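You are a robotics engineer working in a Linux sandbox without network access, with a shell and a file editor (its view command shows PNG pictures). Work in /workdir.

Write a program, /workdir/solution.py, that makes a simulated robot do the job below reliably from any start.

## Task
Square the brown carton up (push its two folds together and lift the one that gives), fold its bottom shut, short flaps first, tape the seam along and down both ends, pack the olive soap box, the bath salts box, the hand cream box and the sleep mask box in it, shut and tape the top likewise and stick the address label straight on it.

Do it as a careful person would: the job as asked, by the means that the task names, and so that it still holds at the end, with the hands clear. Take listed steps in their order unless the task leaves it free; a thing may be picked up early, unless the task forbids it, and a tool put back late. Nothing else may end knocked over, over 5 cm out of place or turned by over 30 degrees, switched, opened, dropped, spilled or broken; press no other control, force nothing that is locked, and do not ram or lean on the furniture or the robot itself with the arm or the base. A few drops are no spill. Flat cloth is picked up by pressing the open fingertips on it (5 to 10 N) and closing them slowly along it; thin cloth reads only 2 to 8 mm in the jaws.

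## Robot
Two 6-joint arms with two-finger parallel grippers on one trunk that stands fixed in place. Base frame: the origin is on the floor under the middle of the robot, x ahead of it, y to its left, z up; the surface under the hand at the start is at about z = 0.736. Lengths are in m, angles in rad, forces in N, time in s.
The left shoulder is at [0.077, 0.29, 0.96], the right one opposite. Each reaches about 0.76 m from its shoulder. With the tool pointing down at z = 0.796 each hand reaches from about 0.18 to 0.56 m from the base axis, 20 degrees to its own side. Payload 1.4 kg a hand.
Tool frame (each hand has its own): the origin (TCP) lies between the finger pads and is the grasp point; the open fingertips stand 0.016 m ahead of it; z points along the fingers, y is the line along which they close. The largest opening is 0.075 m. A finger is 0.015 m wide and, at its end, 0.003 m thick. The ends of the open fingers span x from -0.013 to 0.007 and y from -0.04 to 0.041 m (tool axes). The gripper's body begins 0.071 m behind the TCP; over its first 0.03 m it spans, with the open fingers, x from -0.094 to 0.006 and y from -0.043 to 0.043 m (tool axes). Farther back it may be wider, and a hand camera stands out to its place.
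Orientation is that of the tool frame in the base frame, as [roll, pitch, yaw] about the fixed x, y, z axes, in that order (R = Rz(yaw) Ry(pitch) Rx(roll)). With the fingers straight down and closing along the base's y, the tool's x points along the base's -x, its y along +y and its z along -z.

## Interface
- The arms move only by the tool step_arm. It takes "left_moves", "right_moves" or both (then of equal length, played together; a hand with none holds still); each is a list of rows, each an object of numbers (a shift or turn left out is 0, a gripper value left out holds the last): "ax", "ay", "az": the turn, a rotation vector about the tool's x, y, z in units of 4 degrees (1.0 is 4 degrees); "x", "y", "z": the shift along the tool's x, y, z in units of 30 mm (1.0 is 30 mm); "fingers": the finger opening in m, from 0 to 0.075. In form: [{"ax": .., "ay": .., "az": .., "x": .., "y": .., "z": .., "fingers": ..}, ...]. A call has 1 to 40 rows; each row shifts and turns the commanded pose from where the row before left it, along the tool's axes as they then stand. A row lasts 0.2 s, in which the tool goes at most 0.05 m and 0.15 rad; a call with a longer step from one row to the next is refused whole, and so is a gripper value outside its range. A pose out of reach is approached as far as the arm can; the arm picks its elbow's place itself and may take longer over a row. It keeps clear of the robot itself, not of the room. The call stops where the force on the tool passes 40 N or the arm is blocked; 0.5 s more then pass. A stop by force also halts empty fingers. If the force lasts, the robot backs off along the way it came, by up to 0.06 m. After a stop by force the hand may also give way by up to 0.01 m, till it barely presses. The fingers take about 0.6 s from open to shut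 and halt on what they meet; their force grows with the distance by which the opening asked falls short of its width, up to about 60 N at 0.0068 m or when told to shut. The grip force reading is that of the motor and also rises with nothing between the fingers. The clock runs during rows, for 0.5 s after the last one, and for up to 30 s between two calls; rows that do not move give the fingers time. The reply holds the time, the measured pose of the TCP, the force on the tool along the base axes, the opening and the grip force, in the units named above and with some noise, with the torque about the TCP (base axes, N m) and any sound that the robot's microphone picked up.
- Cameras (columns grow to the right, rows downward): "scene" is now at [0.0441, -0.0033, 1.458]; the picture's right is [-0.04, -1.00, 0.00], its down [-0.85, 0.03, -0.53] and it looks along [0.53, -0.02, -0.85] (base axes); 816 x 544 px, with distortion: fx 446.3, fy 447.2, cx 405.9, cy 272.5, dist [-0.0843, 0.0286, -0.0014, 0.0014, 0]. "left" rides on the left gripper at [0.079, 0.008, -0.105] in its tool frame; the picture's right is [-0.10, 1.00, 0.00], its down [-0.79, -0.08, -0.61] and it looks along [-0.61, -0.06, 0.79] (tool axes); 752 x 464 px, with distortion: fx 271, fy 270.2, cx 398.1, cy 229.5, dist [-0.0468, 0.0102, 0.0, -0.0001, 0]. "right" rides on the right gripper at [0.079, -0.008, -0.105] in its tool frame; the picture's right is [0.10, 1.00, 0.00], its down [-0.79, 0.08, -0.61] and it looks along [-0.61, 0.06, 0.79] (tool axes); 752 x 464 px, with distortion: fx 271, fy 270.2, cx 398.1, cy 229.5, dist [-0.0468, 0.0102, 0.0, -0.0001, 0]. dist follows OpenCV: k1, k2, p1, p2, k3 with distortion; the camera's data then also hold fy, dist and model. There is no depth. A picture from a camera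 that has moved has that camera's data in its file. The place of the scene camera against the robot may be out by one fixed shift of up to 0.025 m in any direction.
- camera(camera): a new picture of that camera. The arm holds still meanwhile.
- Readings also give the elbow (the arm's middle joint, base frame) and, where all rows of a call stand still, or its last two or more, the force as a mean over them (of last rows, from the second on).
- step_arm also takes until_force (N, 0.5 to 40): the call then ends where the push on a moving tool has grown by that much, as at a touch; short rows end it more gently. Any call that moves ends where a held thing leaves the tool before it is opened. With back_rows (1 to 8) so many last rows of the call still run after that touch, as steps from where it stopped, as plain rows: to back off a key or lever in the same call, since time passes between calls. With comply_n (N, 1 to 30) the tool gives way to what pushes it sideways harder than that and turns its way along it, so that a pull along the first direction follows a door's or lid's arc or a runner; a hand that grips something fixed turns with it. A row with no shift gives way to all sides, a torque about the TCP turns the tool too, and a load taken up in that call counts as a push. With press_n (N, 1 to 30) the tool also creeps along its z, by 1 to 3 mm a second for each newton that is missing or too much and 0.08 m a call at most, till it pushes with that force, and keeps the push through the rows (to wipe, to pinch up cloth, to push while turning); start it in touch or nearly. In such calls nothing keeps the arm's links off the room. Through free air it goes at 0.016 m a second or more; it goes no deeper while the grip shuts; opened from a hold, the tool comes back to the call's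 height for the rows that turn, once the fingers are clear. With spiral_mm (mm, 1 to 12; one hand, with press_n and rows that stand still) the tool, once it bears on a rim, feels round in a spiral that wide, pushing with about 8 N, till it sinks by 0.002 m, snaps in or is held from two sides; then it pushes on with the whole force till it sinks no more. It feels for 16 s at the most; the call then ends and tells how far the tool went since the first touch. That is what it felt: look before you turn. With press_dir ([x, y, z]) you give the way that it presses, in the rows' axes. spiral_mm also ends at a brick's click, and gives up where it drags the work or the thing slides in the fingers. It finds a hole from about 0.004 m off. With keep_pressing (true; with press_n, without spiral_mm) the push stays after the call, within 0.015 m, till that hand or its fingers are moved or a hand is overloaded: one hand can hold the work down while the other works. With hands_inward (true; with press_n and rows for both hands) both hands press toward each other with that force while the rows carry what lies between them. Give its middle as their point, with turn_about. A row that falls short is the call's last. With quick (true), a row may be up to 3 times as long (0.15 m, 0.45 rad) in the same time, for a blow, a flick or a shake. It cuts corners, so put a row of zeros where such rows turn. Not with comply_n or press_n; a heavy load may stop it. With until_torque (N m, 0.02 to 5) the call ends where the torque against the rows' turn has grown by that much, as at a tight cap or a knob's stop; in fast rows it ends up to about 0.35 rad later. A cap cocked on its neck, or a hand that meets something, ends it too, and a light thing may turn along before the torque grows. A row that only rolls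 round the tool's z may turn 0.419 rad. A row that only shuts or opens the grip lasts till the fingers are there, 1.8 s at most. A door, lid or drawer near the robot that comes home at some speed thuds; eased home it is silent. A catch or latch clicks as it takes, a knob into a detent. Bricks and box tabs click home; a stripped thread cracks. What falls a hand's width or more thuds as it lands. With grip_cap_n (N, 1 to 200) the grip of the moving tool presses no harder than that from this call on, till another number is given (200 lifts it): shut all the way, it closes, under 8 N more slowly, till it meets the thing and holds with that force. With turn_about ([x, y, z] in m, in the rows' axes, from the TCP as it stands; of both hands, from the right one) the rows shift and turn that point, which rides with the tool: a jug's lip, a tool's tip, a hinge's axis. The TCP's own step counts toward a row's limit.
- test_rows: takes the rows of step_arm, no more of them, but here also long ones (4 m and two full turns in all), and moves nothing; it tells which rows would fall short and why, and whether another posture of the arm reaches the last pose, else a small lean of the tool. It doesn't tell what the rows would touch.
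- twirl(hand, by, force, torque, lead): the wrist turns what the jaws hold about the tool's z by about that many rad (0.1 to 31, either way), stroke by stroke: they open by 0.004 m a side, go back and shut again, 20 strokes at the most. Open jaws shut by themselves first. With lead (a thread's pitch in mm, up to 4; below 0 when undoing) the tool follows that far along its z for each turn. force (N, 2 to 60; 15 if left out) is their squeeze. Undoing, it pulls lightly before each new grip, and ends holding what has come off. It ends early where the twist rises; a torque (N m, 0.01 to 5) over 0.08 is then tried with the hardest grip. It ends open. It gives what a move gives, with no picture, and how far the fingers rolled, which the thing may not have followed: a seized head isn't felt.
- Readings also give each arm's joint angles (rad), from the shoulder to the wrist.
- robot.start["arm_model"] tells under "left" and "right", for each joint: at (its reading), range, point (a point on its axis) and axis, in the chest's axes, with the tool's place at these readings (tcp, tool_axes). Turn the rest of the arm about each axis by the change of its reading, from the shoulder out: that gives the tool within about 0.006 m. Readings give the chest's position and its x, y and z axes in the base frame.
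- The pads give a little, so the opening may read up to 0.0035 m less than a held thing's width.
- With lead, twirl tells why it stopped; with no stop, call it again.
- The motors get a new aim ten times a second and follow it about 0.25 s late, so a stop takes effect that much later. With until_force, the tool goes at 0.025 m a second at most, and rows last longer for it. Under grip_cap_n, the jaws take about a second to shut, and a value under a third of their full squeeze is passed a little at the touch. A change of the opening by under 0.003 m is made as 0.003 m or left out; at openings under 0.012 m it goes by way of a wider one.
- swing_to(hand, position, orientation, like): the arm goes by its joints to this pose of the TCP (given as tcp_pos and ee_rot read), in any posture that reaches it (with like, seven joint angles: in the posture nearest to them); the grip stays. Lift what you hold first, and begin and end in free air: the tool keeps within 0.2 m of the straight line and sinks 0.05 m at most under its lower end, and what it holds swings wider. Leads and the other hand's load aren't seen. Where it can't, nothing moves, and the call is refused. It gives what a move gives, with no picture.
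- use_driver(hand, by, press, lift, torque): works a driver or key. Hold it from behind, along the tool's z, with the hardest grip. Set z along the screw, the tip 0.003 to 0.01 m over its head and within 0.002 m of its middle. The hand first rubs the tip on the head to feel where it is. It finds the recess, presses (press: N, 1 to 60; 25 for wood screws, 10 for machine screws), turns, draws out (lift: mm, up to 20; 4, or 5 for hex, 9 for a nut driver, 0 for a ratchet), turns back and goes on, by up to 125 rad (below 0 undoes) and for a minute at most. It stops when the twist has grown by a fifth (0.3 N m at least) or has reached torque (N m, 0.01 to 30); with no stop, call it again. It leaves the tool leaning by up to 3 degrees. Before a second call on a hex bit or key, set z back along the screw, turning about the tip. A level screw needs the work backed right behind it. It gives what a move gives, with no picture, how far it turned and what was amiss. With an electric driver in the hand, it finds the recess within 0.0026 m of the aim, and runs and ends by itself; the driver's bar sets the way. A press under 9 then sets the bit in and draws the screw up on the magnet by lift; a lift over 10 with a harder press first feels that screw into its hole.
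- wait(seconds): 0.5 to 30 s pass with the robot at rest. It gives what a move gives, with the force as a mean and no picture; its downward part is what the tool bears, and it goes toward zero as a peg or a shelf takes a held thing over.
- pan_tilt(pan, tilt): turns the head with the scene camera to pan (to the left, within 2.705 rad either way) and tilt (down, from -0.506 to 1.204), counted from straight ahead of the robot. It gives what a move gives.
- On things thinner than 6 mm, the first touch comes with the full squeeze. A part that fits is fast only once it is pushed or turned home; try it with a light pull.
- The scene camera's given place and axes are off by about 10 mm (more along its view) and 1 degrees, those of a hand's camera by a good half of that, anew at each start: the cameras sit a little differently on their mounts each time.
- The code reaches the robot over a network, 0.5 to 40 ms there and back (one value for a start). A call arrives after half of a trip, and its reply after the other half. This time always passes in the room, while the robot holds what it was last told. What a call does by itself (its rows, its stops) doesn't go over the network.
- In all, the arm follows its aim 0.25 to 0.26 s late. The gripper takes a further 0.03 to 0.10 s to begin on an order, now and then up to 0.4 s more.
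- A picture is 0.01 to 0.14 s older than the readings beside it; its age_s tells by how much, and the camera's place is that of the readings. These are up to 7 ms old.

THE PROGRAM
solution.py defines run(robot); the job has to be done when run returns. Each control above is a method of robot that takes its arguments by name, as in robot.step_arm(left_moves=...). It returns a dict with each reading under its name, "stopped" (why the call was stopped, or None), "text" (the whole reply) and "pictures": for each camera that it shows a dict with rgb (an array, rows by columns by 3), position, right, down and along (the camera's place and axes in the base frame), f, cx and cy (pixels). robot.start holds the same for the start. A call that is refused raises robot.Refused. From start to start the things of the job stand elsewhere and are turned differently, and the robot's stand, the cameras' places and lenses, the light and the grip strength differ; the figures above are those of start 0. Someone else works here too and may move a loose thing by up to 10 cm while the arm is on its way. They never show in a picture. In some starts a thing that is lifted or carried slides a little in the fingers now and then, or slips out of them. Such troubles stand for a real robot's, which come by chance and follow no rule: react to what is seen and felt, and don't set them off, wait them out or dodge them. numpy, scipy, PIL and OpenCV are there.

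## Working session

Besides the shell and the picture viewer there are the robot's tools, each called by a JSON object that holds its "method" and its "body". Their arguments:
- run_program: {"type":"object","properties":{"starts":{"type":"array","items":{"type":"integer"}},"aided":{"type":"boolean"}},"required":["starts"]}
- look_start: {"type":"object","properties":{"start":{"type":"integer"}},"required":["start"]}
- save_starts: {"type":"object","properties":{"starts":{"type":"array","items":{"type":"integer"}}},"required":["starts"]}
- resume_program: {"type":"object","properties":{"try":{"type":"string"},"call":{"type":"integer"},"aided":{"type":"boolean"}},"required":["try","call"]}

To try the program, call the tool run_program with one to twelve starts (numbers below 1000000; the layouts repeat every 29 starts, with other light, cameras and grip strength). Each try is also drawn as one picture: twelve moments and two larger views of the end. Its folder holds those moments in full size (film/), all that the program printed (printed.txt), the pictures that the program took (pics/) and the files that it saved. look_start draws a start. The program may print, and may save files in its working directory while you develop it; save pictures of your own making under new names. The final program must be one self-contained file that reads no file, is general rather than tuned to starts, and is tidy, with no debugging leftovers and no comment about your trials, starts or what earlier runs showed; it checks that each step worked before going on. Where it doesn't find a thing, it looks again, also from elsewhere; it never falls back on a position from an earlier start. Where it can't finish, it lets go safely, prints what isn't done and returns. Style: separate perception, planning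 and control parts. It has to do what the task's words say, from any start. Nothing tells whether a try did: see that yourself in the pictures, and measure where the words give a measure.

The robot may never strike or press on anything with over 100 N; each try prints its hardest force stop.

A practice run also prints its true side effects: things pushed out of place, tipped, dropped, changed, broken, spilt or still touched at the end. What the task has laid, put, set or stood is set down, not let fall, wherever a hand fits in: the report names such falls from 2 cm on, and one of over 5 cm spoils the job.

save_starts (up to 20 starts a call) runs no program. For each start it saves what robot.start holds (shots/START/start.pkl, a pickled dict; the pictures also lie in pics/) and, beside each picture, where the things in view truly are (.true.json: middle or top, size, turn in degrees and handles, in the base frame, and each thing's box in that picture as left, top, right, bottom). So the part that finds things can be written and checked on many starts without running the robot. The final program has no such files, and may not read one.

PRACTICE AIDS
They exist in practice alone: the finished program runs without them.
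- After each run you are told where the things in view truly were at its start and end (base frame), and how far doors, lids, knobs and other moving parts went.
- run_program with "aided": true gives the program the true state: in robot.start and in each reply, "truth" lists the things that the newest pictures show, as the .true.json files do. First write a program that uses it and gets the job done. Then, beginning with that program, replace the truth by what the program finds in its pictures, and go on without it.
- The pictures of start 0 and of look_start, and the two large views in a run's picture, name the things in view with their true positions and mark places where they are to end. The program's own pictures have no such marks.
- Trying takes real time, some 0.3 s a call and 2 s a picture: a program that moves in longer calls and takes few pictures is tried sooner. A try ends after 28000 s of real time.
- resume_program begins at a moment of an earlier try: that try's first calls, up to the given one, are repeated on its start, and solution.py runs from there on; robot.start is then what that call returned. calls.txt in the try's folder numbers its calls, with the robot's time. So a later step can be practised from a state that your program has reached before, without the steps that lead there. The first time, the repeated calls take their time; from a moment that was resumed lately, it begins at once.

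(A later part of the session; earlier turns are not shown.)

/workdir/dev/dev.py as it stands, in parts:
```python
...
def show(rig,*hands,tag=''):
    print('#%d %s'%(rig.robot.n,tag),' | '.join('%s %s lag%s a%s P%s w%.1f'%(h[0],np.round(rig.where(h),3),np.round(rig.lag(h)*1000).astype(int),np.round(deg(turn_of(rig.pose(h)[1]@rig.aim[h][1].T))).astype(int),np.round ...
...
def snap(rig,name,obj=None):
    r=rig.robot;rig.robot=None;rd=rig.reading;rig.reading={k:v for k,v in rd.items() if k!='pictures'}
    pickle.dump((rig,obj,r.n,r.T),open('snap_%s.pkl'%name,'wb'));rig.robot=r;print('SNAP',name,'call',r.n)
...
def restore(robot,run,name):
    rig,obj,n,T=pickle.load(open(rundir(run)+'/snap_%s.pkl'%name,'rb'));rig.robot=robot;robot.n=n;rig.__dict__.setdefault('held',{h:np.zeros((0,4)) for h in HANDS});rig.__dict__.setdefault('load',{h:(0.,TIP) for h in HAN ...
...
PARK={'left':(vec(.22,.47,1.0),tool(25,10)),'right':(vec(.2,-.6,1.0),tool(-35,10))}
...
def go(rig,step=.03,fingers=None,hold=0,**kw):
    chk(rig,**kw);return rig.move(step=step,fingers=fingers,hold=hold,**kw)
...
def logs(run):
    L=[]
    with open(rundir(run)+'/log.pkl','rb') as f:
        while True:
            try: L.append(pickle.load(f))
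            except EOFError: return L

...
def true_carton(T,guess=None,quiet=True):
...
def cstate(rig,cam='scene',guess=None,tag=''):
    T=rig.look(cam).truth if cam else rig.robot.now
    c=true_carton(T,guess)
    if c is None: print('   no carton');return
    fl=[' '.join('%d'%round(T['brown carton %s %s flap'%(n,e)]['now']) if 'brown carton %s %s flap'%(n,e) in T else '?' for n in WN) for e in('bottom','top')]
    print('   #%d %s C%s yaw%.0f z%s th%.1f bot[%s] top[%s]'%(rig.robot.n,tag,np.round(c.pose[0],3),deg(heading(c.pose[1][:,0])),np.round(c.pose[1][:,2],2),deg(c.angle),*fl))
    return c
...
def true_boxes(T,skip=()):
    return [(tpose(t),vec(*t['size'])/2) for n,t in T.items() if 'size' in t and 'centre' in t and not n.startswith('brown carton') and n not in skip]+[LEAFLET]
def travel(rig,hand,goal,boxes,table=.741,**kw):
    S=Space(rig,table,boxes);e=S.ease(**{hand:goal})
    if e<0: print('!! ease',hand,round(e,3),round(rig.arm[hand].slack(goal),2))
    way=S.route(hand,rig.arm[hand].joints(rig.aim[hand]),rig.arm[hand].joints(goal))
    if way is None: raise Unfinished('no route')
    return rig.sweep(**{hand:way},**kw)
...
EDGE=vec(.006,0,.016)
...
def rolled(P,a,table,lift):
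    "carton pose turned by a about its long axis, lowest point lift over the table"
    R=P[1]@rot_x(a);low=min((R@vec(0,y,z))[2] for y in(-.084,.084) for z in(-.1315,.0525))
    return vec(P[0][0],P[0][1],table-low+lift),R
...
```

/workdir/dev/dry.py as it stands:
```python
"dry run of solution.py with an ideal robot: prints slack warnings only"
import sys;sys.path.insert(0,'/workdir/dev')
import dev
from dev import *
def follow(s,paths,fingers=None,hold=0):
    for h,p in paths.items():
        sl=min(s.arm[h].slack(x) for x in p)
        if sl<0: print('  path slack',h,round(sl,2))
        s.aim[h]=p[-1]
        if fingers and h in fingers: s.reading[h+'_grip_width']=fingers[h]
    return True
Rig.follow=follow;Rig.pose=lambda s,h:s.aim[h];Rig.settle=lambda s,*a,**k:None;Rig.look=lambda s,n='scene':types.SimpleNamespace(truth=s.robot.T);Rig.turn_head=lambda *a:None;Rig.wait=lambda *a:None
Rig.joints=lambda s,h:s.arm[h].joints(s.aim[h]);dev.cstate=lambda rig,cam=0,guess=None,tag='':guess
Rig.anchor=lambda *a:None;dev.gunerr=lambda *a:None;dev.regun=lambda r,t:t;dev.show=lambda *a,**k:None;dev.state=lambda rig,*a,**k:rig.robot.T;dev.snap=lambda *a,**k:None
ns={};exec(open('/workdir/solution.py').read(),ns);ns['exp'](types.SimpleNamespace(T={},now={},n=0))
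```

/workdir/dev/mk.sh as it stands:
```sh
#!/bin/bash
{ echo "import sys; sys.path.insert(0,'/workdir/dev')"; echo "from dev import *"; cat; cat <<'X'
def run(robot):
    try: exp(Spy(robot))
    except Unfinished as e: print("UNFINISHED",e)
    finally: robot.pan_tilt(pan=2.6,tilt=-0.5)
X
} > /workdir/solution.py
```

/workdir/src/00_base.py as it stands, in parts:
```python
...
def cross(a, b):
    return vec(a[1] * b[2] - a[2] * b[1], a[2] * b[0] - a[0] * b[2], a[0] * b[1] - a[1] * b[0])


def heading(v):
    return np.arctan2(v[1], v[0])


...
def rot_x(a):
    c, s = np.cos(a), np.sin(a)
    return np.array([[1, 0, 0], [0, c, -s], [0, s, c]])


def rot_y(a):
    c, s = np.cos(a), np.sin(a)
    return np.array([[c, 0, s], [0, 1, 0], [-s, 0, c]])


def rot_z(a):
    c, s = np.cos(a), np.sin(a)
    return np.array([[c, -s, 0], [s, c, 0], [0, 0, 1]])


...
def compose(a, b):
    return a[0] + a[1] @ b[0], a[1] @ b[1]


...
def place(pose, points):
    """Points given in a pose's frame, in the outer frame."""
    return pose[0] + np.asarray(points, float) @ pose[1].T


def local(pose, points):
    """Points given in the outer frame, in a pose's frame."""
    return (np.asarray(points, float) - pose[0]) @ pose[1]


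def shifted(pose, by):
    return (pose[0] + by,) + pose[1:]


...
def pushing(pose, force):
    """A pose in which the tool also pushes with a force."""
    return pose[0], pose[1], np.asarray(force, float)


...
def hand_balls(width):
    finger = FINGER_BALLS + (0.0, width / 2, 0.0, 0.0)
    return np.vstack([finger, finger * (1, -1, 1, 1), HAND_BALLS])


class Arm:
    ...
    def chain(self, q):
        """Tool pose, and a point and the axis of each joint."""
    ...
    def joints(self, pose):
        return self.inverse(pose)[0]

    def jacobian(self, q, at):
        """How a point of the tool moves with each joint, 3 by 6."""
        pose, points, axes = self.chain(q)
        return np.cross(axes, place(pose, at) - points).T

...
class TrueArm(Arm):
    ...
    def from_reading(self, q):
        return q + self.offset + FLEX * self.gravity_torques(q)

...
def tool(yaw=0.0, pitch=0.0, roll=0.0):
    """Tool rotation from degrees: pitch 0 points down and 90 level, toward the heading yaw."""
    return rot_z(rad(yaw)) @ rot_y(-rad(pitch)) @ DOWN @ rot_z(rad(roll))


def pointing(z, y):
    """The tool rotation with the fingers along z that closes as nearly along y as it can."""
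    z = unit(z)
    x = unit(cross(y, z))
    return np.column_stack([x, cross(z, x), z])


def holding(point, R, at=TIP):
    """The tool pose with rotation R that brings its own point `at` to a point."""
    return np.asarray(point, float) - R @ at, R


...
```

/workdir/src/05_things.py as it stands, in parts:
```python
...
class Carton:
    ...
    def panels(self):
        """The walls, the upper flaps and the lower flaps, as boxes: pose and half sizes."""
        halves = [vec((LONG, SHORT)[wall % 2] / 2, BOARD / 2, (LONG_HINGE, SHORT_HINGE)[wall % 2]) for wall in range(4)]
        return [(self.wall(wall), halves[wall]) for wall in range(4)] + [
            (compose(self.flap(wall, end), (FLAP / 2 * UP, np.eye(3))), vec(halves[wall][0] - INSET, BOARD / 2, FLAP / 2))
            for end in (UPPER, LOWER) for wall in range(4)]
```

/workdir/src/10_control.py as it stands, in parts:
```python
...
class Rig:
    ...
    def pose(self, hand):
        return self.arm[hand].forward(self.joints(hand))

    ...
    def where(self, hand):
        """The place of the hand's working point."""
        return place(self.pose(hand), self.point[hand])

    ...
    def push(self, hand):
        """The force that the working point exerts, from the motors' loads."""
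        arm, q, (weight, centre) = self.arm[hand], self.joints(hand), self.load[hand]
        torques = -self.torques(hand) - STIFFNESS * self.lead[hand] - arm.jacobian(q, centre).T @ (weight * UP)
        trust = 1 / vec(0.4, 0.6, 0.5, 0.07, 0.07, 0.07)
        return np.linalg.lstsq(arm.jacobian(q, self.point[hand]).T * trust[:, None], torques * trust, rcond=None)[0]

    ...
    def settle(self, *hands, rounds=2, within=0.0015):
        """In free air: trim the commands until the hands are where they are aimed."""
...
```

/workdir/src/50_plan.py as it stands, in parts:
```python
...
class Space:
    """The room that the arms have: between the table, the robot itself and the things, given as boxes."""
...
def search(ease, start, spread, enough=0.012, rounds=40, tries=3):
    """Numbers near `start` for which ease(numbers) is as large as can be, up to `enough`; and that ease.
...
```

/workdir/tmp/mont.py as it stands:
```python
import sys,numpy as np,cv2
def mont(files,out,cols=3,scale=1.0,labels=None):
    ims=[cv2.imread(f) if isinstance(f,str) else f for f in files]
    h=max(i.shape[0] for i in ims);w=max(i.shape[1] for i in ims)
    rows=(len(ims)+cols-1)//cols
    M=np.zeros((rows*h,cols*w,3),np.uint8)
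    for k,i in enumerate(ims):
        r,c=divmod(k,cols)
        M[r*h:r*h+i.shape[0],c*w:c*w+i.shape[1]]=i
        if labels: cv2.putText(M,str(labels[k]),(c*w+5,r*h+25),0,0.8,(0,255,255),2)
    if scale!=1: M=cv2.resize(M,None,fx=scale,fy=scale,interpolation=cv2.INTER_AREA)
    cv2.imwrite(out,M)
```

View /workdir/tmp/m0.png

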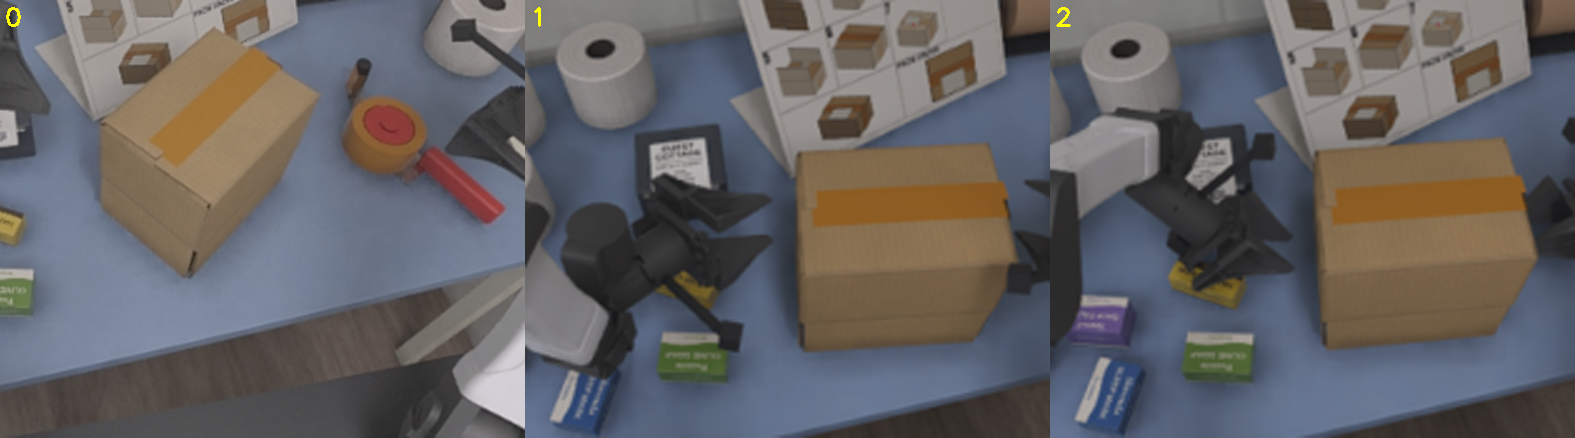

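```bash
cd /workdir && dev/mk.sh <<'E'
def exp(robot):
    rig,(F,c)=restore(robot,'049','lying');table=F[0][2];h='right'
    def st(cam=None): return cstate(rig,cam,guess=c)
    c=st('scene');O=true_boxes(robot.T)+c.panels()
    travel(rig,'left',PARK['left'],O)
    R0=tool(15,8,-90)
    for name,R,w in [('vert',tool(15,3,-90),0),('+x15',R0@rot_y(rad(15)),0),('+x45',R0@rot_y(rad(45)),0),('-x15',R0@rot_y(rad(-15)),0),('-x35',R0@rot_y(rad(-35)),0),('y25',tool(15,25,-90),0),('y50',tool(15,50,-90),0)]:
        rig.point[h]=TIP;P=holding(place(c.pose,(0,-.03,.0525)),R);rig.trim[h]*=0
        travel(rig,h,shifted(P,.015*UP),O,fingers={h:w});rig.settle(h);go(rig,step=.01,right=[P,pushing(P,-10*UP)]);p0=rig.where(h);s=''
        d=vec(.97,.26,0)
        for N in (2,4,4,6):
            go(rig,right=pushing(P,-10*UP+N*d),hold=1);cc=true_carton(robot.now,c)
            s+=' | %d: %.1f P%.1f c%.0f'%(N,1000*(rig.where(h)-p0)@d,rig.push(h)@d,1000*(cc.pose[0]-c.pose[0])@d)
        print(name,'z%.1f'%(1000*(p0[2]-c.pose[0][2]-.0525)),s);c=cc
        go(rig,right=[P,shifted(P,.03*UP)])
E
python3 dev/dry.py | grep -v '|'
```

```text
!! ease right -0.004 0.14
```

{"method": "resume_program", "body": {"try": "049_start14", "call": 297, "aided": true}}

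```text
start 14: the program ran to its end; ended at 653 s after 65 calls; force stops 0; side effects: none; picture: runs/050_start14/film.png
truly, at the start (base frame, m): brown carton middle [0.415, -0.135, 0.743], turned -92.0 degrees; olive soap box middle [0.365, 0.076, 0.757], turned 79.0 degrees; brown carton inside top [0.371, -0.133, 0.824], turned -92.0 degrees; bath salts box middle [0.437, 0.221, 0.763], turned 77.0 degrees; hand cream box middle [0.474, 0.082, 0.757], turned 60.0 degrees; sleep mask box middle [0.337, 0.208, 0.755], turned 159.0 degrees; address label middle [0.608, 0.067, 0.816], turned -90.0 degrees; brown carton left bottom flap middle [0.329, -0.101, 0.749], turned to 0.0 degrees (shut 90.0, open 0.0); brown carton front bottom flap middle [0.324, -0.131, 0.743], turned to 0.0 degrees (shut 90.0, open 0.0); brown carton left wall middle [0.416, -0.104, 0.749], turned to 2.0 degrees (shut 90.0, open 0.0); brown carton back bottom flap middle [0.318, -0.291, 0.752], turned to 0.0 degrees (shut 90.0, open 0.0); brown carton back wall middle [0.409, -0.294, 0.752], turned to 178.0 degrees (shut 90.0, open 0.0); brown carton left top flap middle [0.504, -0.108, 0.749], turned to 0.0 degrees (shut 90.0, open 0.0); twine spool middle [0.407, 0.32, 0.786], turned -87.0 degrees; brown carton front top flap middle [0.507, -0.138, 0.743], turned to 0.0 degrees (shut 90.0, open 0.0); brown carton back top flap middle [0.5, -0.298, 0.752], turned to 0.0 degrees (shut 90.0, open 0.0)
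truly, at the end (base frame, m): brown carton middle [0.427, -0.121, 0.872], turned -102.0 degrees; olive soap box middle [0.365, 0.076, 0.757], turned 79.0 degrees; brown carton inside top [0.507, -0.138, 0.917], turned -102.0 degrees; bath salts box middle [0.437, 0.221, 0.763], turned 77.0 degrees; hand cream box middle [0.474, 0.082, 0.757], turned 60.0 degrees; sleep mask box middle [0.337, 0.208, 0.755], turned 159.0 degrees; brown carton front bottom flap middle [0.467, -0.129, 0.923], turned to 90.3 degrees (shut 90.0, open 0.0); brown carton back bottom flap middle [0.546, -0.153, 0.923], turned to 90.1 degrees (shut 90.0, open 0.0); brown carton left bottom flap middle [0.519, -0.071, 0.919], turned to 90.0 degrees (shut 90.0, open 0.0); brown carton right bottom flap middle [0.493, -0.211, 0.919], turned to 90.0 degrees (shut 90.0, open 0.0); brown carton right wall middle [0.483, -0.251, 0.872], turned to 87.6 degrees (shut 90.0, open 0.0); brown carton left wall middle [0.529, -0.032, 0.872], turned to 87.6 degrees (shut 90.0, open 0.0); brown carton back wall middle [0.585, -0.161, 0.872], turned to 92.4 degrees (shut 90.0, open 0.0); brown carton front top flap middle [0.426, -0.121, 0.781], turned to -0.7 degrees (shut 90.0, open 0.0); brown carton right top flap middle [0.483, -0.25, 0.785], turned to 1.4 degrees (shut 90.0, open 0.0); brown carton left top flap middle [0.529, -0.033, 0.785], turned to 1.4 degrees (shut 90.0, open 0.0)
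truly, parts that move: brown carton left bottom flap turns from 90 (shut) to 0 (open) degrees: 0 at the start, 0 to 90 on the way, 90 at the end; brown carton front bottom flap turns from 90 (shut) to 0 (open) degrees: 0 at the start, 0 to 90.3 on the way, 90.3 at the end; brown carton left wall turns from 90 (shut) to 0 (open) degrees: 2 at the start, 2 to 87.6 on the way, 87.6 at the end; brown carton back bottom flap turns from 90 (shut) to 0 (open) degrees: 0 at the start, 0 to 90.3 on the way, 90.1 at the end; brown carton back wall turns from 90 (shut) to 0 (open) degrees: 178 at the start, 92.4 to 178 on the way, 92.4 at the end; brown carton left top flap turns from 90 (shut) to 0 (open) degrees: 0 at the start, -0.1 to 1.5 on the way, 1.4 at the end; brown carton front top flap turns from 90 (shut) to 0 (open) degrees: 0 at the start, -13.1 to 2.4 on the way, -0.7 at the end; brown carton back top flap turns from 90 (shut) to 0 (open) degrees: 0 at the start, 0 to 0 on the way, 0 at the end
   #298  C[ 0.431 -0.17   0.872] yaw-94 z[-0.  0.  1.] th87.6 bot[? 90 90 90] top[1 ? ? 2]
vert z-0.8  | 2: 2.5 P1.5 c2 | 4: 8.8 P2.6 c9 | 4: 8.7 P2.6 c9 | 6: 26.6 P2.2 c27
+x15 z0.6  | 2: 0.6 P1.8 c-10 | 4: 5.8 P2.8 c-5 | 4: 5.9 P2.8 c-5 | 6: 19.3 P2.7 c9
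!! ease right -0.004 0.07
+x45 z10.4  | 2: 7.0 P4.1 c4 | 4: 13.7 P4.5 c10 | 4: 13.7 P4.5 c10 | 6: 19.6 P5.2 c15
-x15 z-9.6  | 2: 1.4 P0.9 c-16 | 4: 17.7 P0.4 c-1 | 4: 17.7 P0.5 c-1 | 6: 32.6 P0.7 c12
-x35 z1.2  | 2: 1.3 P1.2 c-7 | 4: 8.4 P2.2 c0 | 4: 8.4 P2.2 c0 | 6: 27.2 P1.3 c20
y25 z-1.1  | 2: 2.5 P1.0 c-11 | 4: 4.6 P2.6 c-9 | 4: 4.5 P2.6 c-9 | 6: 13.4 P2.2 c-1
y50 z-0.7  | 2: 1.9 P0.3 c-1 | 4: 2.1 P2.6 c-1 | 4: 2.3 P2.3 c-1 | 6: 2.9 P3.7 c-1
```

```bash
cd /workdir && python3 - <<'E'
import sys;sys.path.insert(0,'/workdir/dev')
from dev import *
rig,_=restore(types.SimpleNamespace(T={}),'049','lying')
for L in logs('049'):
    if 276<L['n']<281 or 286<L['n']<296 or 251<L['n']<259:
        s=str(L['n'])
        for h in HANDS:
            arm=rig.arm[h];tq=STIFFNESS*(L['q'][h]-NOMINAL[h].joints(L['sent'][h]));q=arm.from_reading(L['q'][h])+GIVE*tq
            P,pts,ax=arm.chain(q);J=np.vstack([arm.jacobian(q,EDGE),ax.T]);w=np.linalg.solve(J.T,-tq)
            s+=' | %s F%s M%s y%s'%(np.round(place(P,EDGE),3),np.round(w[:3],1),np.round(w[3:],2),np.round(P[1][:,1],2))
        print(s)
E
```

```text
252 | [ 0.45  -0.034  0.916] F[  9.7 -11.5 -15.2] M[ 0.69  1.42 -1.54] y[ 0.77  0.35 -0.54] | [ 0.411 -0.063  1.125] F[ 1.6  3.1 -4.7] M[ 0.31 -0.36 -0.29] y[-0.51  0.76 -0.41]
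253 | [ 0.449 -0.035  0.916] F[  9.6 -11.4 -15. ] M[ 0.77  1.38 -1.54] y[ 0.77  0.34 -0.54] | [ 0.385 -0.027  1.121] F[3.1 7.8 1.4] M[-0.49  0.95 -1.02] y[-0.49  0.73 -0.48]
254 | [ 0.45  -0.041  0.916] F[  8.3  -8.7 -14.1] M[ 0.69  1.2  -1.4 ] y[ 0.78  0.33 -0.53] | [ 0.382 -0.023  1.123] F[4.8 6.  8.7] M[-1.02  1.44 -0.56] y[-0.5   0.73 -0.47]
255 | [ 0.45  -0.041  0.916] F[  8.3  -8.7 -14.1] M[ 0.69  1.2  -1.4 ] y[ 0.78  0.33 -0.53] | [0.353 0.019 1.112] F[4.7 8.9 8.4] M[-1.16  1.01 -1.15] y[-0.47  0.68 -0.56]
256 | [ 0.45  -0.041  0.916] F[  8.3  -8.7 -14.1] M[ 0.69  1.2  -1.4 ] y[ 0.78  0.33 -0.53] | [0.333 0.053 1.063] F[-0.   4.5 -0.9] M[ 0.26 -1.83 -0.84] y[-0.37  0.54 -0.76]
257 | [ 0.421 -0.021  0.84 ] F[-1.5  0.   0.8] M[ 0.34 -0.39  0.11] y[ 0.67  0.45 -0.59] | [0.347 0.03  1.056] F[-0.4 -4.2  6.2] M[-0.5   0.36  0.52] y[-0.3   0.48 -0.82]
258 | [ 0.422 -0.02   0.838] F[-1.9  0.3  0.6] M[ 0.09 -0.42  0.18] y[ 0.67  0.46 -0.58] | [0.352 0.017 1.035] F[ 3.5  3.1 -1.6] M[ 0.26 -1.6  -0.32] y[-0.33  0.49 -0.81]
277 | [ 0.419 -0.11   0.883] F[ 7.3 -8.3 -2.1] M[-0.21  0.01  0.31] y[-0.12 -0.09 -0.99] | [ 0.56  -0.284  0.886] F[-7.   8.2  1.4] M[-0.26 -0.58 -1.29] y[0.41 0.31 0.86]
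278 | [ 0.419 -0.109  0.89 ] F[1.6 0.4 8.3] M[ 0.56  2.78 -0.59] y[-0.13 -0.09 -0.99] | [ 0.559 -0.284  0.894] F[0.4 3.  4.3] M[-0.58  1.16  1.31] y[0.41 0.31 0.86]
279 | [ 0.449 -0.07   0.886] F[ 7.6 -9.3 -4.1] M[-1.   -0.09 -1.47] y[-0.16  0.05 -0.99] | [ 0.428 -0.29   0.901] F[-2.7 13.7  3.9] M[-0.63  0.26 -1.7 ] y[ 0.48 -0.06  0.87]
280 | [ 0.451 -0.071  0.886] F[ 7.5 -9.9 -9.4] M[-2.43 -0.8  -1.36] y[-0.14  0.04 -0.99] | [ 0.427 -0.291  0.889] F[ 5.9 10.7 -2.9] M[ 0.08 -0.08 -0.56] y[ 0.48 -0.07  0.87]
287 | [ 0.465 -0.069  0.861] F[  4.4 -10.6  -4.4] M[-0.83 -0.24 -0.56] y[-0.29  0.04 -0.96] | [ 0.442 -0.289  0.866] F[ 2.6  9.7 -1.8] M[ 0.56 -0.38 -0.3 ] y[ 0.3  -0.03  0.95]
288 | [ 0.465 -0.068  0.877] F[-2.8 -6.   4.9] M[0.97 0.73 0.19] y[-0.29  0.04 -0.96] | [ 0.441 -0.288  0.881] F[0.5 8.5 5.4] M[-1.06  1.01  0.06] y[ 0.31 -0.03  0.95]
289 | [ 0.469 -0.068  0.888] F[ 4.7 -7.7  4.4] M[ 1.01  1.2  -1.03] y[-0.52  0.06 -0.85] | [ 0.447 -0.289  0.894] F[ 2.3 10.4  2.6] M[-0.34  0.17 -0.55] y[ 0.53 -0.05  0.85]
290 | [ 0.472 -0.068  0.888] F[ 2.9 -6.8  4.8] M[ 0.94  1.08 -0.77] y[-0.72  0.09 -0.69] | [ 0.45  -0.289  0.895] F[ 6.9  4.7 -2.3] M[0.56 0.71 1.58] y[ 0.73 -0.06  0.68]
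291 | [ 0.474 -0.067  0.881] F[ 13.6 -12.3  -0. ] M[ 1.1   2.27 -2.49] y[-0.87  0.1  -0.48] | [ 0.45  -0.288  0.886] F[ 9.3  3.  -1.3] M[0.73 1.27 2.36] y[ 0.89 -0.09  0.45]
292 | [ 0.475 -0.067  0.867] F[ 12.6 -11.3  -1.1] M[ 0.78  2.27 -2.51] y[-0.96  0.11 -0.24] | [ 0.451 -0.288  0.869] F[12.6  0.8 -0.8] M[1.19 1.96 3.3 ] y[ 0.97 -0.1   0.22]
293 | [ 0.476 -0.066  0.841] F[ 12.5 -10.7  -0.9] M[ 0.76  2.44 -2.79] y[-0.99  0.11  0.02] | [ 0.451 -0.287  0.844] F[16.4 -0.8 -1.9] M[1.88 2.49 3.93] y[ 0.99 -0.1  -0.04]
294 | [ 0.476 -0.066  0.813] F[ 21.2 -12.4  -2.2] M[ 0.91  4.08 -5.22] y[-0.96  0.11  0.27] | [ 0.45  -0.286  0.815] F[19.1 -0.9 -3.7] M[2.33 2.7  4.07] y[ 0.95 -0.1  -0.3 ]
295 | [ 0.477 -0.069  0.812] F[ 1.7 -6.9 -6.8] M[-1.02  0.51 -0.36] y[-0.96  0.12  0.27] | [ 0.45  -0.287  0.798] F[18.1 -0.1 -4.3] M[2.23 2.47 3.78] y[ 0.95 -0.1  -0.3 ]
```

```bash
cd /workdir && cat >> dev/dev.py <<'E'
def pinch(rig,c,at,way,N=5,table=.741,log=True):
    "closed fingertips on both end walls at carton (y,z)=at; way: (point, yaw, down force)"
    robot=rig.robot;O=true_boxes(robot.T);rig.point={h:TIP for h in HANDS}
    F0=(place(c.pose,(0,*at)),rot_z(heading(c.pose[1][:,0])));Fs=[(p,rot_z(a)) for p,a,_ in way]
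    def G(x,h,gap=0):
        s,l,r=rad(x[:3] if h=='left' else x[3:]);n=X*SIDE[h];d=rot_x(s)@-UP
        return holding(-n*(.114+gap),pointing(np.cos(l)*d+np.sin(l)*n,cross(d,n))@rot_z(r))
    S=Space(rig,table,O,left=0,right=0);B=hand_balls(0);B=B[B[:,2]<-.02]
    def ease(x): return min(S.ease(**{h:[compose(F0,G(x,h,.02))]+[compose(P,G(x,h)) for P in Fs] for h in HANDS}),*[(-SIDE[h]*place(G(x,h),B[:,:3])[:,0]-.114-B[:,3]).min()+.005 for h in HANDS])
    x,v=search(ease,(20,55,0,20,45,0),(20,10,40)*2,enough=.015);print('pinch',np.round(x),v)
    for h in HANDS: rig.trim[h]*=0;travel(rig,h,compose(F0,G(x,h,.02)),O+c.panels(),fingers={h:0})
    rig.settle(*HANDS)
    A=lambda P,h,N,D=0:pushing(compose(P,G(x,h)),N*SIDE[h]*P[1][:,0]-D*UP)
    go(rig,step=.01,**{h:[A(F0,h,0),A(F0,h,N)] for h in HANDS});show(rig)
    for P,w in zip(Fs,way):
        go(rig,step=.012,**{h:A(P,h,N,w[2]) for h in HANDS})
        if log: cc=cstate(rig,None,c);print('      ',np.round(local(cc.pose,[rig.where(h) for h in HANDS])*1000).astype(int).tolist())
    show(rig);go(rig,step=.01,**{h:[A(P,h,0),compose(P,G(x,h,.025))] for h in HANDS});return cstate(rig,'scene',c)
E
dev/mk.sh <<'E'
def exp(robot):
    rig,(F,c)=restore(robot,'049','lying');table=F[0][2]
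    c=cstate(rig,'scene',c);a=heading(c.pose[1][:,0]);f=rot_z(a)@Y;o=vec(*c.pose[0][:2],table)
    c=pinch(rig,c,(-.055,-.005),[(o+f*y+UP*z,a,-.4) for y,z in((-.05,.16),(-.04,.18),(-.03,.2),(-.02,.17),(-.02,.139))])
    if not robot.now: c.pose=rolled(c.pose,-SQUARE,table,0)
    snap(rig,'lying',(F,c));o=vec(*c.pose[0][:2],table)
    c=pinch(rig,c,(0,-.036),[(o+f*y+UP*z,a,d) for y,z,d in((-.05,.1,-.3),(-.04,.116,0),(-.01,.121,1),(.03,.115,1),(.03,.1,0),(.02,.0885,0))])
    snap(rig,'upright',(F,c))
E
python3 dev/dry.py | grep -v '^   '
```

```text
pinch [11. 50. 23. 17. 50. 24.] 0.030364234208185115
pinch [ 37.  52.  25.  35.  54. -13.] 0.03128666772372553
```

{"method": "resume_program", "body": {"try": "049_start14", "call": 297, "aided": true}}

```text
start 14: the program ran to its end; ended at 598 s after 27 calls; force stops 0; side effects: none; picture: runs/051_start14/film.png
truly, at the start (base frame, m): brown carton middle [0.415, -0.135, 0.743], turned -92.0 degrees; olive soap box middle [0.365, 0.076, 0.757], turned 79.0 degrees; brown carton inside top [0.371, -0.133, 0.824], turned -92.0 degrees; bath salts box middle [0.437, 0.221, 0.763], turned 77.0 degrees; hand cream box middle [0.474, 0.082, 0.757], turned 60.0 degrees; sleep mask box middle [0.337, 0.208, 0.755], turned 159.0 degrees; address label middle [0.608, 0.067, 0.816], turned -90.0 degrees; brown carton left bottom flap middle [0.329, -0.101, 0.749], turned to 0.0 degrees (shut 90.0, open 0.0); brown carton front bottom flap middle [0.324, -0.131, 0.743], turned to 0.0 degrees (shut 90.0, open 0.0); brown carton left wall middle [0.416, -0.104, 0.749], turned to 2.0 degrees (shut 90.0, open 0.0); brown carton back bottom flap middle [0.318, -0.291, 0.752], turned to 0.0 degrees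 (shut 90.0, open 0.0); brown carton back wall middle [0.409, -0.294, 0.752], turned to 178.0 degrees (shut 90.0, open 0.0); brown carton left top flap middle [0.504, -0.108, 0.749], turned to 0.0 degrees (shut 90.0, open 0.0); twine spool middle [0.407, 0.32, 0.786], turned -87.0 degrees; brown carton front top flap middle [0.507, -0.138, 0.743], turned to 0.0 degrees (shut 90.0, open 0.0); brown carton back top flap middle [0.5, -0.298, 0.752], turned to 0.0 degrees (shut 90.0, open 0.0)
truly, at the end (base frame, m): brown carton middle [0.358, -0.13, 0.872], turned -91.0 degrees; olive soap box middle [0.365, 0.076, 0.757], turned 79.0 degrees; hand cream box middle [0.474, 0.082, 0.757], turned 60.0 degrees; sleep mask box middle [0.337, 0.208, 0.755], turned 159.0 degrees; address label middle [0.608, 0.067, 0.817], turned -90.0 degrees; brown carton right wall middle [0.439, -0.246, 0.872], turned to 87.6 degrees (shut 90.0, open 0.0); brown carton left wall middle [0.441, -0.022, 0.872], turned to 87.6 degrees (shut 90.0, open 0.0); brown carton right top flap middle [0.438, -0.245, 0.785], turned to 1.4 degrees (shut 90.0, open 0.0); brown carton left top flap middle [0.441, -0.023, 0.785], turned to 1.3 degrees (shut 90.0, open 0.0); brown carton right bottom flap middle [0.441, -0.205, 0.919], turned to 89.9 degrees (shut 90.0, open 0.0); brown carton back wall middle [0.521, -0.138, 0.872], turned to 92.4 degrees (shut 90.0, open 0.0); brown carton back bottom flap middle [0.481, -0.137, 0.923], turned to 90.2 degrees (shut 90.0, open 0.0); brown carton back top flap middle [0.521, -0.138, 0.781], turned to 1.2 degrees (shut 90.0, open 0.0); brown carton front bottom flap middle [0.399, -0.13, 0.923], turned to 90.2 degrees (shut 90.0, open 0.0); label feeder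 middle [0.634, 0.067, 0.778], turned -90.0 degrees; brown carton front top flap middle [0.357, -0.13, 0.781], turned to -1.1 degrees (shut 90.0, open 0.0)
truly, parts that move: brown carton left bottom flap turns from 90 (shut) to 0 (open) degrees: 0 at the start, 0 to 89.9 on the way, 89.9 at the end; brown carton front bottom flap turns from 90 (shut) to 0 (open) degrees: 0 at the start, 0 to 90.2 on the way, 90.2 at the end; brown carton left wall turns from 90 (shut) to 0 (open) degrees: 2 at the start, 2 to 87.6 on the way, 87.6 at the end; brown carton back bottom flap turns from 90 (shut) to 0 (open) degrees: 0 at the start, 0 to 90.2 on the way, 90.2 at the end; brown carton back wall turns from 90 (shut) to 0 (open) degrees: 178 at the start, 92.4 to 178 on the way, 92.4 at the end; brown carton left top flap turns from 90 (shut) to 0 (open) degrees: 0 at the start, 0 to 1.5 on the way, 1.3 at the end; brown carton front top flap turns from 90 (shut) to 0 (open) degrees: 0 at the start, -1.2 to 0.8 on the way, -1.1 at the end; brown carton back top flap turns from 90 (shut) to 0 (open) degrees: 0 at the start, 0 to 1.2 on the way, 1.2 at the end
   #298  C[ 0.431 -0.17   0.872] yaw-94 z[0. 0. 1.] th87.6 bot[? 90 ? 90] top[? 2 1 2]
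pinch [11. 50. 23. 17. 50. 24.] 0.030364234208185115
#303  l [ 0.39  -0.052  0.869] lag[5 0 2] a[0 0 1] P[-1 -4  0] w0.0 | r [ 0.37  -0.282  0.867] lag[ 1 -3 -1] a[0 0 0] P[1 6 0] w0.0
   #304  C[ 0.432 -0.169  0.872] yaw-93 z[ 0. -0.  1.] th87.6 bot[90 90 90 90] top[? 2 ? 2]
       [[-115, -42, 33], [116, -51, 29]]
   #305  C[ 0.433 -0.165  0.872] yaw-94 z[-0.  0.  1.] th87.6 bot[90 90 90 90] top[? 1 ? 1]
       [[-99, -37, 62], [109, -46, 52]]
   #306  C[ 0.433 -0.165  0.872] yaw-94 z[-0.  0.  1.] th87.6 bot[90 90 90 90] top[? 1 ? 1]
       [[-97, -32, 82], [111, -36, 74]]
   #307  C[ 0.435 -0.164  0.872] yaw-93 z[ 0. -0.  1.] th87.6 bot[90 90 90 90] top[? 1 ? 1]
       [[-94, -26, 55], [111, -28, 49]]
   #308  C[ 0.442 -0.161  0.872] yaw-93 z[ 0. -0.  1.] th87.6 bot[90 90 90 90] top[? 1 ? 1]
       [[-85, -23, 55], [113, -27, 45]]
#308  l [ 0.423 -0.075  0.927] lag[  3 -20  48] a[-8 -6 -4] P[ 0  0 -4] w0.0 | r [ 0.41  -0.272  0.917] lag[ 7 10 38] a[ 8 -4 -1] P[ 2  4 -8] w0.0
   #310  C[ 0.444 -0.138  0.888] yaw-93 z[0.01 0.16 0.99] th87.6 bot[90 90 90 90] top[? 1 ? 1]
SNAP lying call 310
pinch [ 9. 51. 46. 33. 48. 10.] 0.017028031463196272
#315  l [ 0.452 -0.031  0.861] lag[ 4 -2  8] a[-1  0  0] P[ 0 -4  0] w0.0 | r [ 0.445 -0.261  0.858] lag[ 6 -3  5] a[ 0 -1  0] P[0 6 0] w0.0
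   #316  C[ 0.44  -0.134  0.872] yaw-91 z[-0.  0.  1.] th87.6 bot[90 90 90 90] top[-1 1 ? 1]
       [[-113, -35, -28], [117, -47, -27]]
   #317  C[ 0.44  -0.135  0.872] yaw-91 z[-0.  0.  1.] th87.6 bot[90 90 90 90] top[-1 1 ? 1]
       [[-113, -26, -11], [117, -37, -11]]
   #318  C[ 0.439 -0.135  0.872] yaw-91 z[-0.  0.  1.] th87.6 bot[90 90 90 90] top[? 1 ? 1]
       [[-112, 0, -11], [118, -8, -10]]
   #319  C[ 0.439 -0.135  0.872] yaw-91 z[0. 0. 1.] th87.6 bot[90 90 90 90] top[? 1 ? 1]
       [[-110, 41, -17], [119, 32, -17]]
   #320  C[ 0.439 -0.135  0.872] yaw-91 z[ 0. -0.  1.] th87.6 bot[? 90 90 90] top[? 1 1 1]
       [[-110, 43, -27], [120, 33, -29]]
   #321  C[ 0.44  -0.134  0.872] yaw-91 z[-0.  0.  1.] th87.6 bot[? 90 90 90] top[? 1 1 1]
       [[-110, 32, -42], [120, 21, -44]]
#321  l [ 0.473 -0.024  0.831] lag[1 1 2] a[0 1 0] P[ 0 -5  1] w0.0 | r [ 0.459 -0.254  0.828] lag[ 4 -1  0] a[ 0 -1  0] P[-1  4  1] w0.0
   #323  C[ 0.44  -0.134  0.872] yaw-91 z[-0.  0.  1.] th87.6 bot[? 90 90 90] top[? 1 1 1]
SNAP upright call 323
```

```bash
cd /workdir && dev/mk.sh <<'E'
def exp(robot):
    rig,(F,c)=restore(robot,'049','lying');table=F[0][2];O=true_boxes(robot.T);rig.point={h:TIP for h in HANDS}
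    for lean,roll,z,N in ((50,0,0,8),(65,0,0,8),(55,75,0,8),(50,0,-.056,6),(50,0,0,20)):
        c=cstate(rig,'scene',c);F0=(place(c.pose,(0,0,z)),c.pose[1])
        def G(h,gap=0):
            s,l,r=rad([30,lean,roll*SIDE[h]]);n=X*SIDE[h];d=rot_x(s)@-UP
            return holding(-n*(.114+gap),pointing(np.cos(l)*d+np.sin(l)*n,cross(d,n))@rot_z(r))
        for h in HANDS: rig.trim[h]*=0;travel(rig,h,compose(F0,G(h,.02)),O+c.panels(),fingers={h:0})
        rig.settle(*HANDS);A=lambda P,h,N:pushing(compose(P,G(h)),N*SIDE[h]*P[1][:,0])
        go(rig,step=.01,**{h:[A(F0,h,0),A(F0,h,N)] for h in HANDS});s=str((lean,roll,z,N))
        for d in (0,-.03,0):
            go(rig,step=.006,**{h:A(shifted(F0,F0[1][:,1]*d),h,N) for h in HANDS});cc=true_carton(robot.now,c)
            s+=' | c%d %s'%(local(c.pose,cc.pose[0])[1]*1000,np.round(local(cc.pose,[rig.where(h) for h in HANDS])*1000).astype(int).tolist())
        print(s);go(rig,step=.01,**{h:[A(F0,h,0),compose(F0,G(h,.025))] for h in HANDS})
E
python3 dev/dry.py | grep -v '|'
```

```text
!! slack left -0.01 [ 0.44  -0.042  0.878] [ 25.  41. 117. -34.  39. 119.]
!! slack left -0.01 [ 0.44  -0.042  0.878] [ 25.  41. 117. -34.  39. 119.]
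  path slack left -0.01
!! slack left -0.01 [ 0.44  -0.042  0.878] [ 25.  41. 117. -34.  39. 119.]
  path slack left -0.01
!! slack left -0.03 [ 0.41  -0.04   0.878] [ 27.  38. 125. -39.  41. 120.]
  path slack left -0.03
!! slack left -0.01 [ 0.44  -0.042  0.878] [ 25.  41. 117. -34.  39. 119.]
  path slack left -0.03
!! slack left -0.01 [ 0.44  -0.042  0.878] [ 25.  41. 117. -34.  39. 119.]
  path slack left -0.01
```

{"method": "resume_program", "body": {"try": "049_start14", "call": 297, "aided": true}}

```text
start 14: the program ran to its end; ended at 638 s after 51 calls; force stops 0; side effects: none; picture: runs/052_start14/film.png
truly, at the start (base frame, m): brown carton middle [0.415, -0.135, 0.743], turned -92.0 degrees; olive soap box middle [0.365, 0.076, 0.757], turned 79.0 degrees; brown carton inside top [0.371, -0.133, 0.824], turned -92.0 degrees; bath salts box middle [0.437, 0.221, 0.763], turned 77.0 degrees; hand cream box middle [0.474, 0.082, 0.757], turned 60.0 degrees; sleep mask box middle [0.337, 0.208, 0.755], turned 159.0 degrees; address label middle [0.608, 0.067, 0.816], turned -90.0 degrees; brown carton left bottom flap middle [0.329, -0.101, 0.749], turned to 0.0 degrees (shut 90.0, open 0.0); brown carton front bottom flap middle [0.324, -0.131, 0.743], turned to 0.0 degrees (shut 90.0, open 0.0); brown carton left wall middle [0.416, -0.104, 0.749], turned to 2.0 degrees (shut 90.0, open 0.0); brown carton back bottom flap middle [0.318, -0.291, 0.752], turned to 0.0 degrees (shut 90.0, open 0.0); brown carton back wall middle [0.409, -0.294, 0.752], turned to 178.0 degrees (shut 90.0, open 0.0); brown carton left top flap middle [0.504, -0.108, 0.749], turned to 0.0 degrees (shut 90.0, open 0.0); twine spool middle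 [0.407, 0.32, 0.786], turned -87.0 degrees; brown carton front top flap middle [0.507, -0.138, 0.743], turned to 0.0 degrees (shut 90.0, open 0.0); brown carton back top flap middle [0.5, -0.298, 0.752], turned to 0.0 degrees (shut 90.0, open 0.0)
truly, at the end (base frame, m): brown carton middle [0.357, -0.189, 0.872], turned -70.0 degrees; olive soap box middle [0.365, 0.076, 0.757], turned 79.0 degrees; hand cream box middle [0.474, 0.082, 0.757], turned 60.0 degrees; sleep mask box middle [0.337, 0.208, 0.755], turned 159.0 degrees; address label middle [0.608, 0.067, 0.817], turned -90.0 degrees; brown carton right wall middle [0.473, -0.27, 0.872], turned to 87.6 degrees (shut 90.0, open 0.0); brown carton left wall middle [0.397, -0.059, 0.872], turned to 87.6 degrees (shut 90.0, open 0.0); brown carton right bottom flap middle [0.461, -0.231, 0.919], turned to 89.9 degrees (shut 90.0, open 0.0); brown carton right top flap middle [0.472, -0.269, 0.785], turned to 1.4 degrees (shut 90.0, open 0.0); brown carton left top flap middle [0.397, -0.06, 0.785], turned to 1.4 degrees (shut 90.0, open 0.0); brown carton front bottom flap middle [0.395, -0.175, 0.923], turned to 90.1 degrees (shut 90.0, open 0.0); brown carton back bottom flap middle [0.475, -0.154, 0.923], turned to 90.2 degrees (shut 90.0, open 0.0); brown carton back wall middle [0.513, -0.14, 0.872], turned to 92.4 degrees (shut 90.0, open 0.0); brown carton front top flap middle [0.357, -0.189, 0.781], turned to 0.7 degrees (shut 90.0, open 0.0); brown carton back top flap middle [0.512, -0.14, 0.781], turned to 0.8 degrees (shut 90.0, open 0.0); red tape gun middle [0.495, -0.525, 0.77], turned 25.0 degrees
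truly, parts that move: brown carton left bottom flap turns from 90 (shut) to 0 (open) degrees: 0 at the start, 0 to 89.9 on the way, 89.9 at the end; brown carton front bottom flap turns from 90 (shut) to 0 (open) degrees: 0 at the start, 0 to 90.2 on the way, 90.1 at the end; brown carton left wall turns from 90 (shut) to 0 (open) degrees: 2 at the start, 2 to 87.6 on the way, 87.6 at the end; brown carton back bottom flap turns from 90 (shut) to 0 (open) degrees: 0 at the start, 0 to 90.2 on the way, 90.2 at the end; brown carton back wall turns from 90 (shut) to 0 (open) degrees: 178 at the start, 92.4 to 178 on the way, 92.4 at the end; brown carton left top flap turns from 90 (shut) to 0 (open) degrees: 0 at the start, 0 to 1.5 on the way, 1.4 at the end; brown carton front top flap turns from 90 (shut) to 0 (open) degrees: 0 at the start, 0 to 0.8 on the way, 0.7 at the end; brown carton back top flap turns from 90 (shut) to 0 (open) degrees: 0 at the start, 0 to 1.2 on the way, 0.8 at the end
1], [117, -34, 2]] | c0 [[-112, 6, 2], [118, -4, 1]]
   #308  C[ 0.432 -0.167  0.872] yaw-92 z[-0.  0.  1.] th87.6 bot[90 90 90 90] top[? 1 ? 2]
!! ease left -0.0 -0.0
!! slack left -0.05 [ 0.433 -0.039  0.878] [ 25.  40. 121. -38.  42. 121.]
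!! slack left -0.05 [ 0.433 -0.039  0.878] [ 25.  40. 121. -38.  42. 121.]
!! slack left -0.05 [ 0.433 -0.039  0.878] [ 25.  40. 121. -38.  42. 121.]
!! slack left -0.07 [ 0.403 -0.038  0.878] [ 27.  37. 129. -44.  43. 123.]
!! slack left -0.05 [ 0.433 -0.039  0.878] [ 25.  40. 121. -38.  42. 121.]
(65, 0, 0, 8) | c0 [[-110, 5, 3], [116, -2, 2]] | c0 [[-111, -23, 4], [116, -32, 4]] | c-1 [[-110, 9, 5], [116, -3, 2]]
!! slack left -0.05 [ 0.433 -0.039  0.878] [ 25.  40. 121. -38.  42. 121.]
   #318  C[ 0.43  -0.166  0.872] yaw-89 z[0. 0. 1.] th87.6 bot[90 90 90 90] top[? 1 ? 1]
(55, 75, 0, 8) | c1 [[-110, 2, 1], [115, -3, 0]] | c-29 [[-110, 2, 1], [116, -2, 0]] | c1 [[-110, 2, 1], [115, -3, 0]]
   #328  C[ 0.432 -0.164  0.872] yaw-85 z[-0.  0.  1.] th87.6 bot[90 90 90 90] top[? 1 ? 1]
!! ease left -0.007 -0.07
!! slack left -0.11 [ 0.416 -0.039  0.825] [ 32.  38. 131. -41.  65. 125.]
!! slack left -0.11 [ 0.416 -0.039  0.825] [ 32.  38. 131. -41.  65. 125.]
!! slack left -0.11 [ 0.416 -0.039  0.825] [ 32.  38. 131. -41.  65. 125.]
!! slack left -0.14 [ 0.386 -0.041  0.825] [ 35.  36. 137. -46.  68. 127.]
!! slack left -0.11 [ 0.416 -0.039  0.825] [ 32.  38. 131. -41.  65. 125.]
(50, 0, -0.056, 6) | c5 [[-112, 1, -59], [117, -9, -55]] | c5 [[-113, -31, -58], [117, -38, -55]] | c7 [[-112, -2, -55], [117, -13, -55]]
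!! slack left -0.11 [ 0.416 -0.039  0.825] [ 32.  38. 131. -41.  65. 125.]
!! slack left -0.06 [ 0.414 -0.014  0.825] [ 29.  36. 135. -42.  62. 122.]
   #338  C[ 0.439 -0.164  0.872] yaw-80 z[-0.  0.  1.] th87.6 bot[90 90 ? 90] top[1 1 1 1]
!! ease left -0.017 -0.17
!! slack left -0.19 [ 0.413 -0.041  0.881] [ 35.  25. 134. -33.  71. 130.]
!! slack left -0.19 [ 0.413 -0.041  0.881] [ 35.  25. 134. -33.  71. 130.]
!! slack left -0.19 [ 0.413 -0.041  0.881] [ 35.  25. 134. -33.  71. 130.]
!! slack left -0.23 [ 0.383 -0.046  0.881] [ 38.  22. 139. -36.  74. 132.]
!! slack left -0.19 [ 0.413 -0.041  0.881] [ 35.  25. 134. -33.  71. 130.]
(50, 0, 0, 20) | c0 [[-111, 0, -5], [115, -5, -4]] | c-1 [[-113, -29, -2], [115, -36, -3]] | c-2 [[-113, -10, -6], [115, -17, -1]]
!! slack left -0.19 [ 0.413 -0.041  0.881] [ 35.  25. 134. -33.  71. 130.]
!! slack left -0.16 [ 0.409 -0.016  0.881] [ 31.  22. 138. -34.  69. 128.]
```

```bash
cd /workdir && python3 - <<'E'
s=open('dev/dev.py').read()
s=s.replace("s,l,r=rad(x[:3] if h=='left' else x[3:]);n","s,l,r=rad(x[:3] if h=='left' else x[3:]);l=np.clip(l,.6,1.15);r=np.clip(r,-.26,.26)+SQUARE*SIDE[h];n").replace("(20,10,40)*2","(20,10,10)*2")
open('dev/dev.py','w').write(s)
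E
cp runs/051_start14/solution.py solution.py; python3 dev/dry.py | grep -v '^   '
```

```text
pinch [20. 55.  0. 20. 45.  0.] 0.019955844122715716
!! ease left -0.001 0.83
!! ease right -0.0 0.71
pinch [20. 55.  0. 20. 45.  0.] 0.019955844122715716
```

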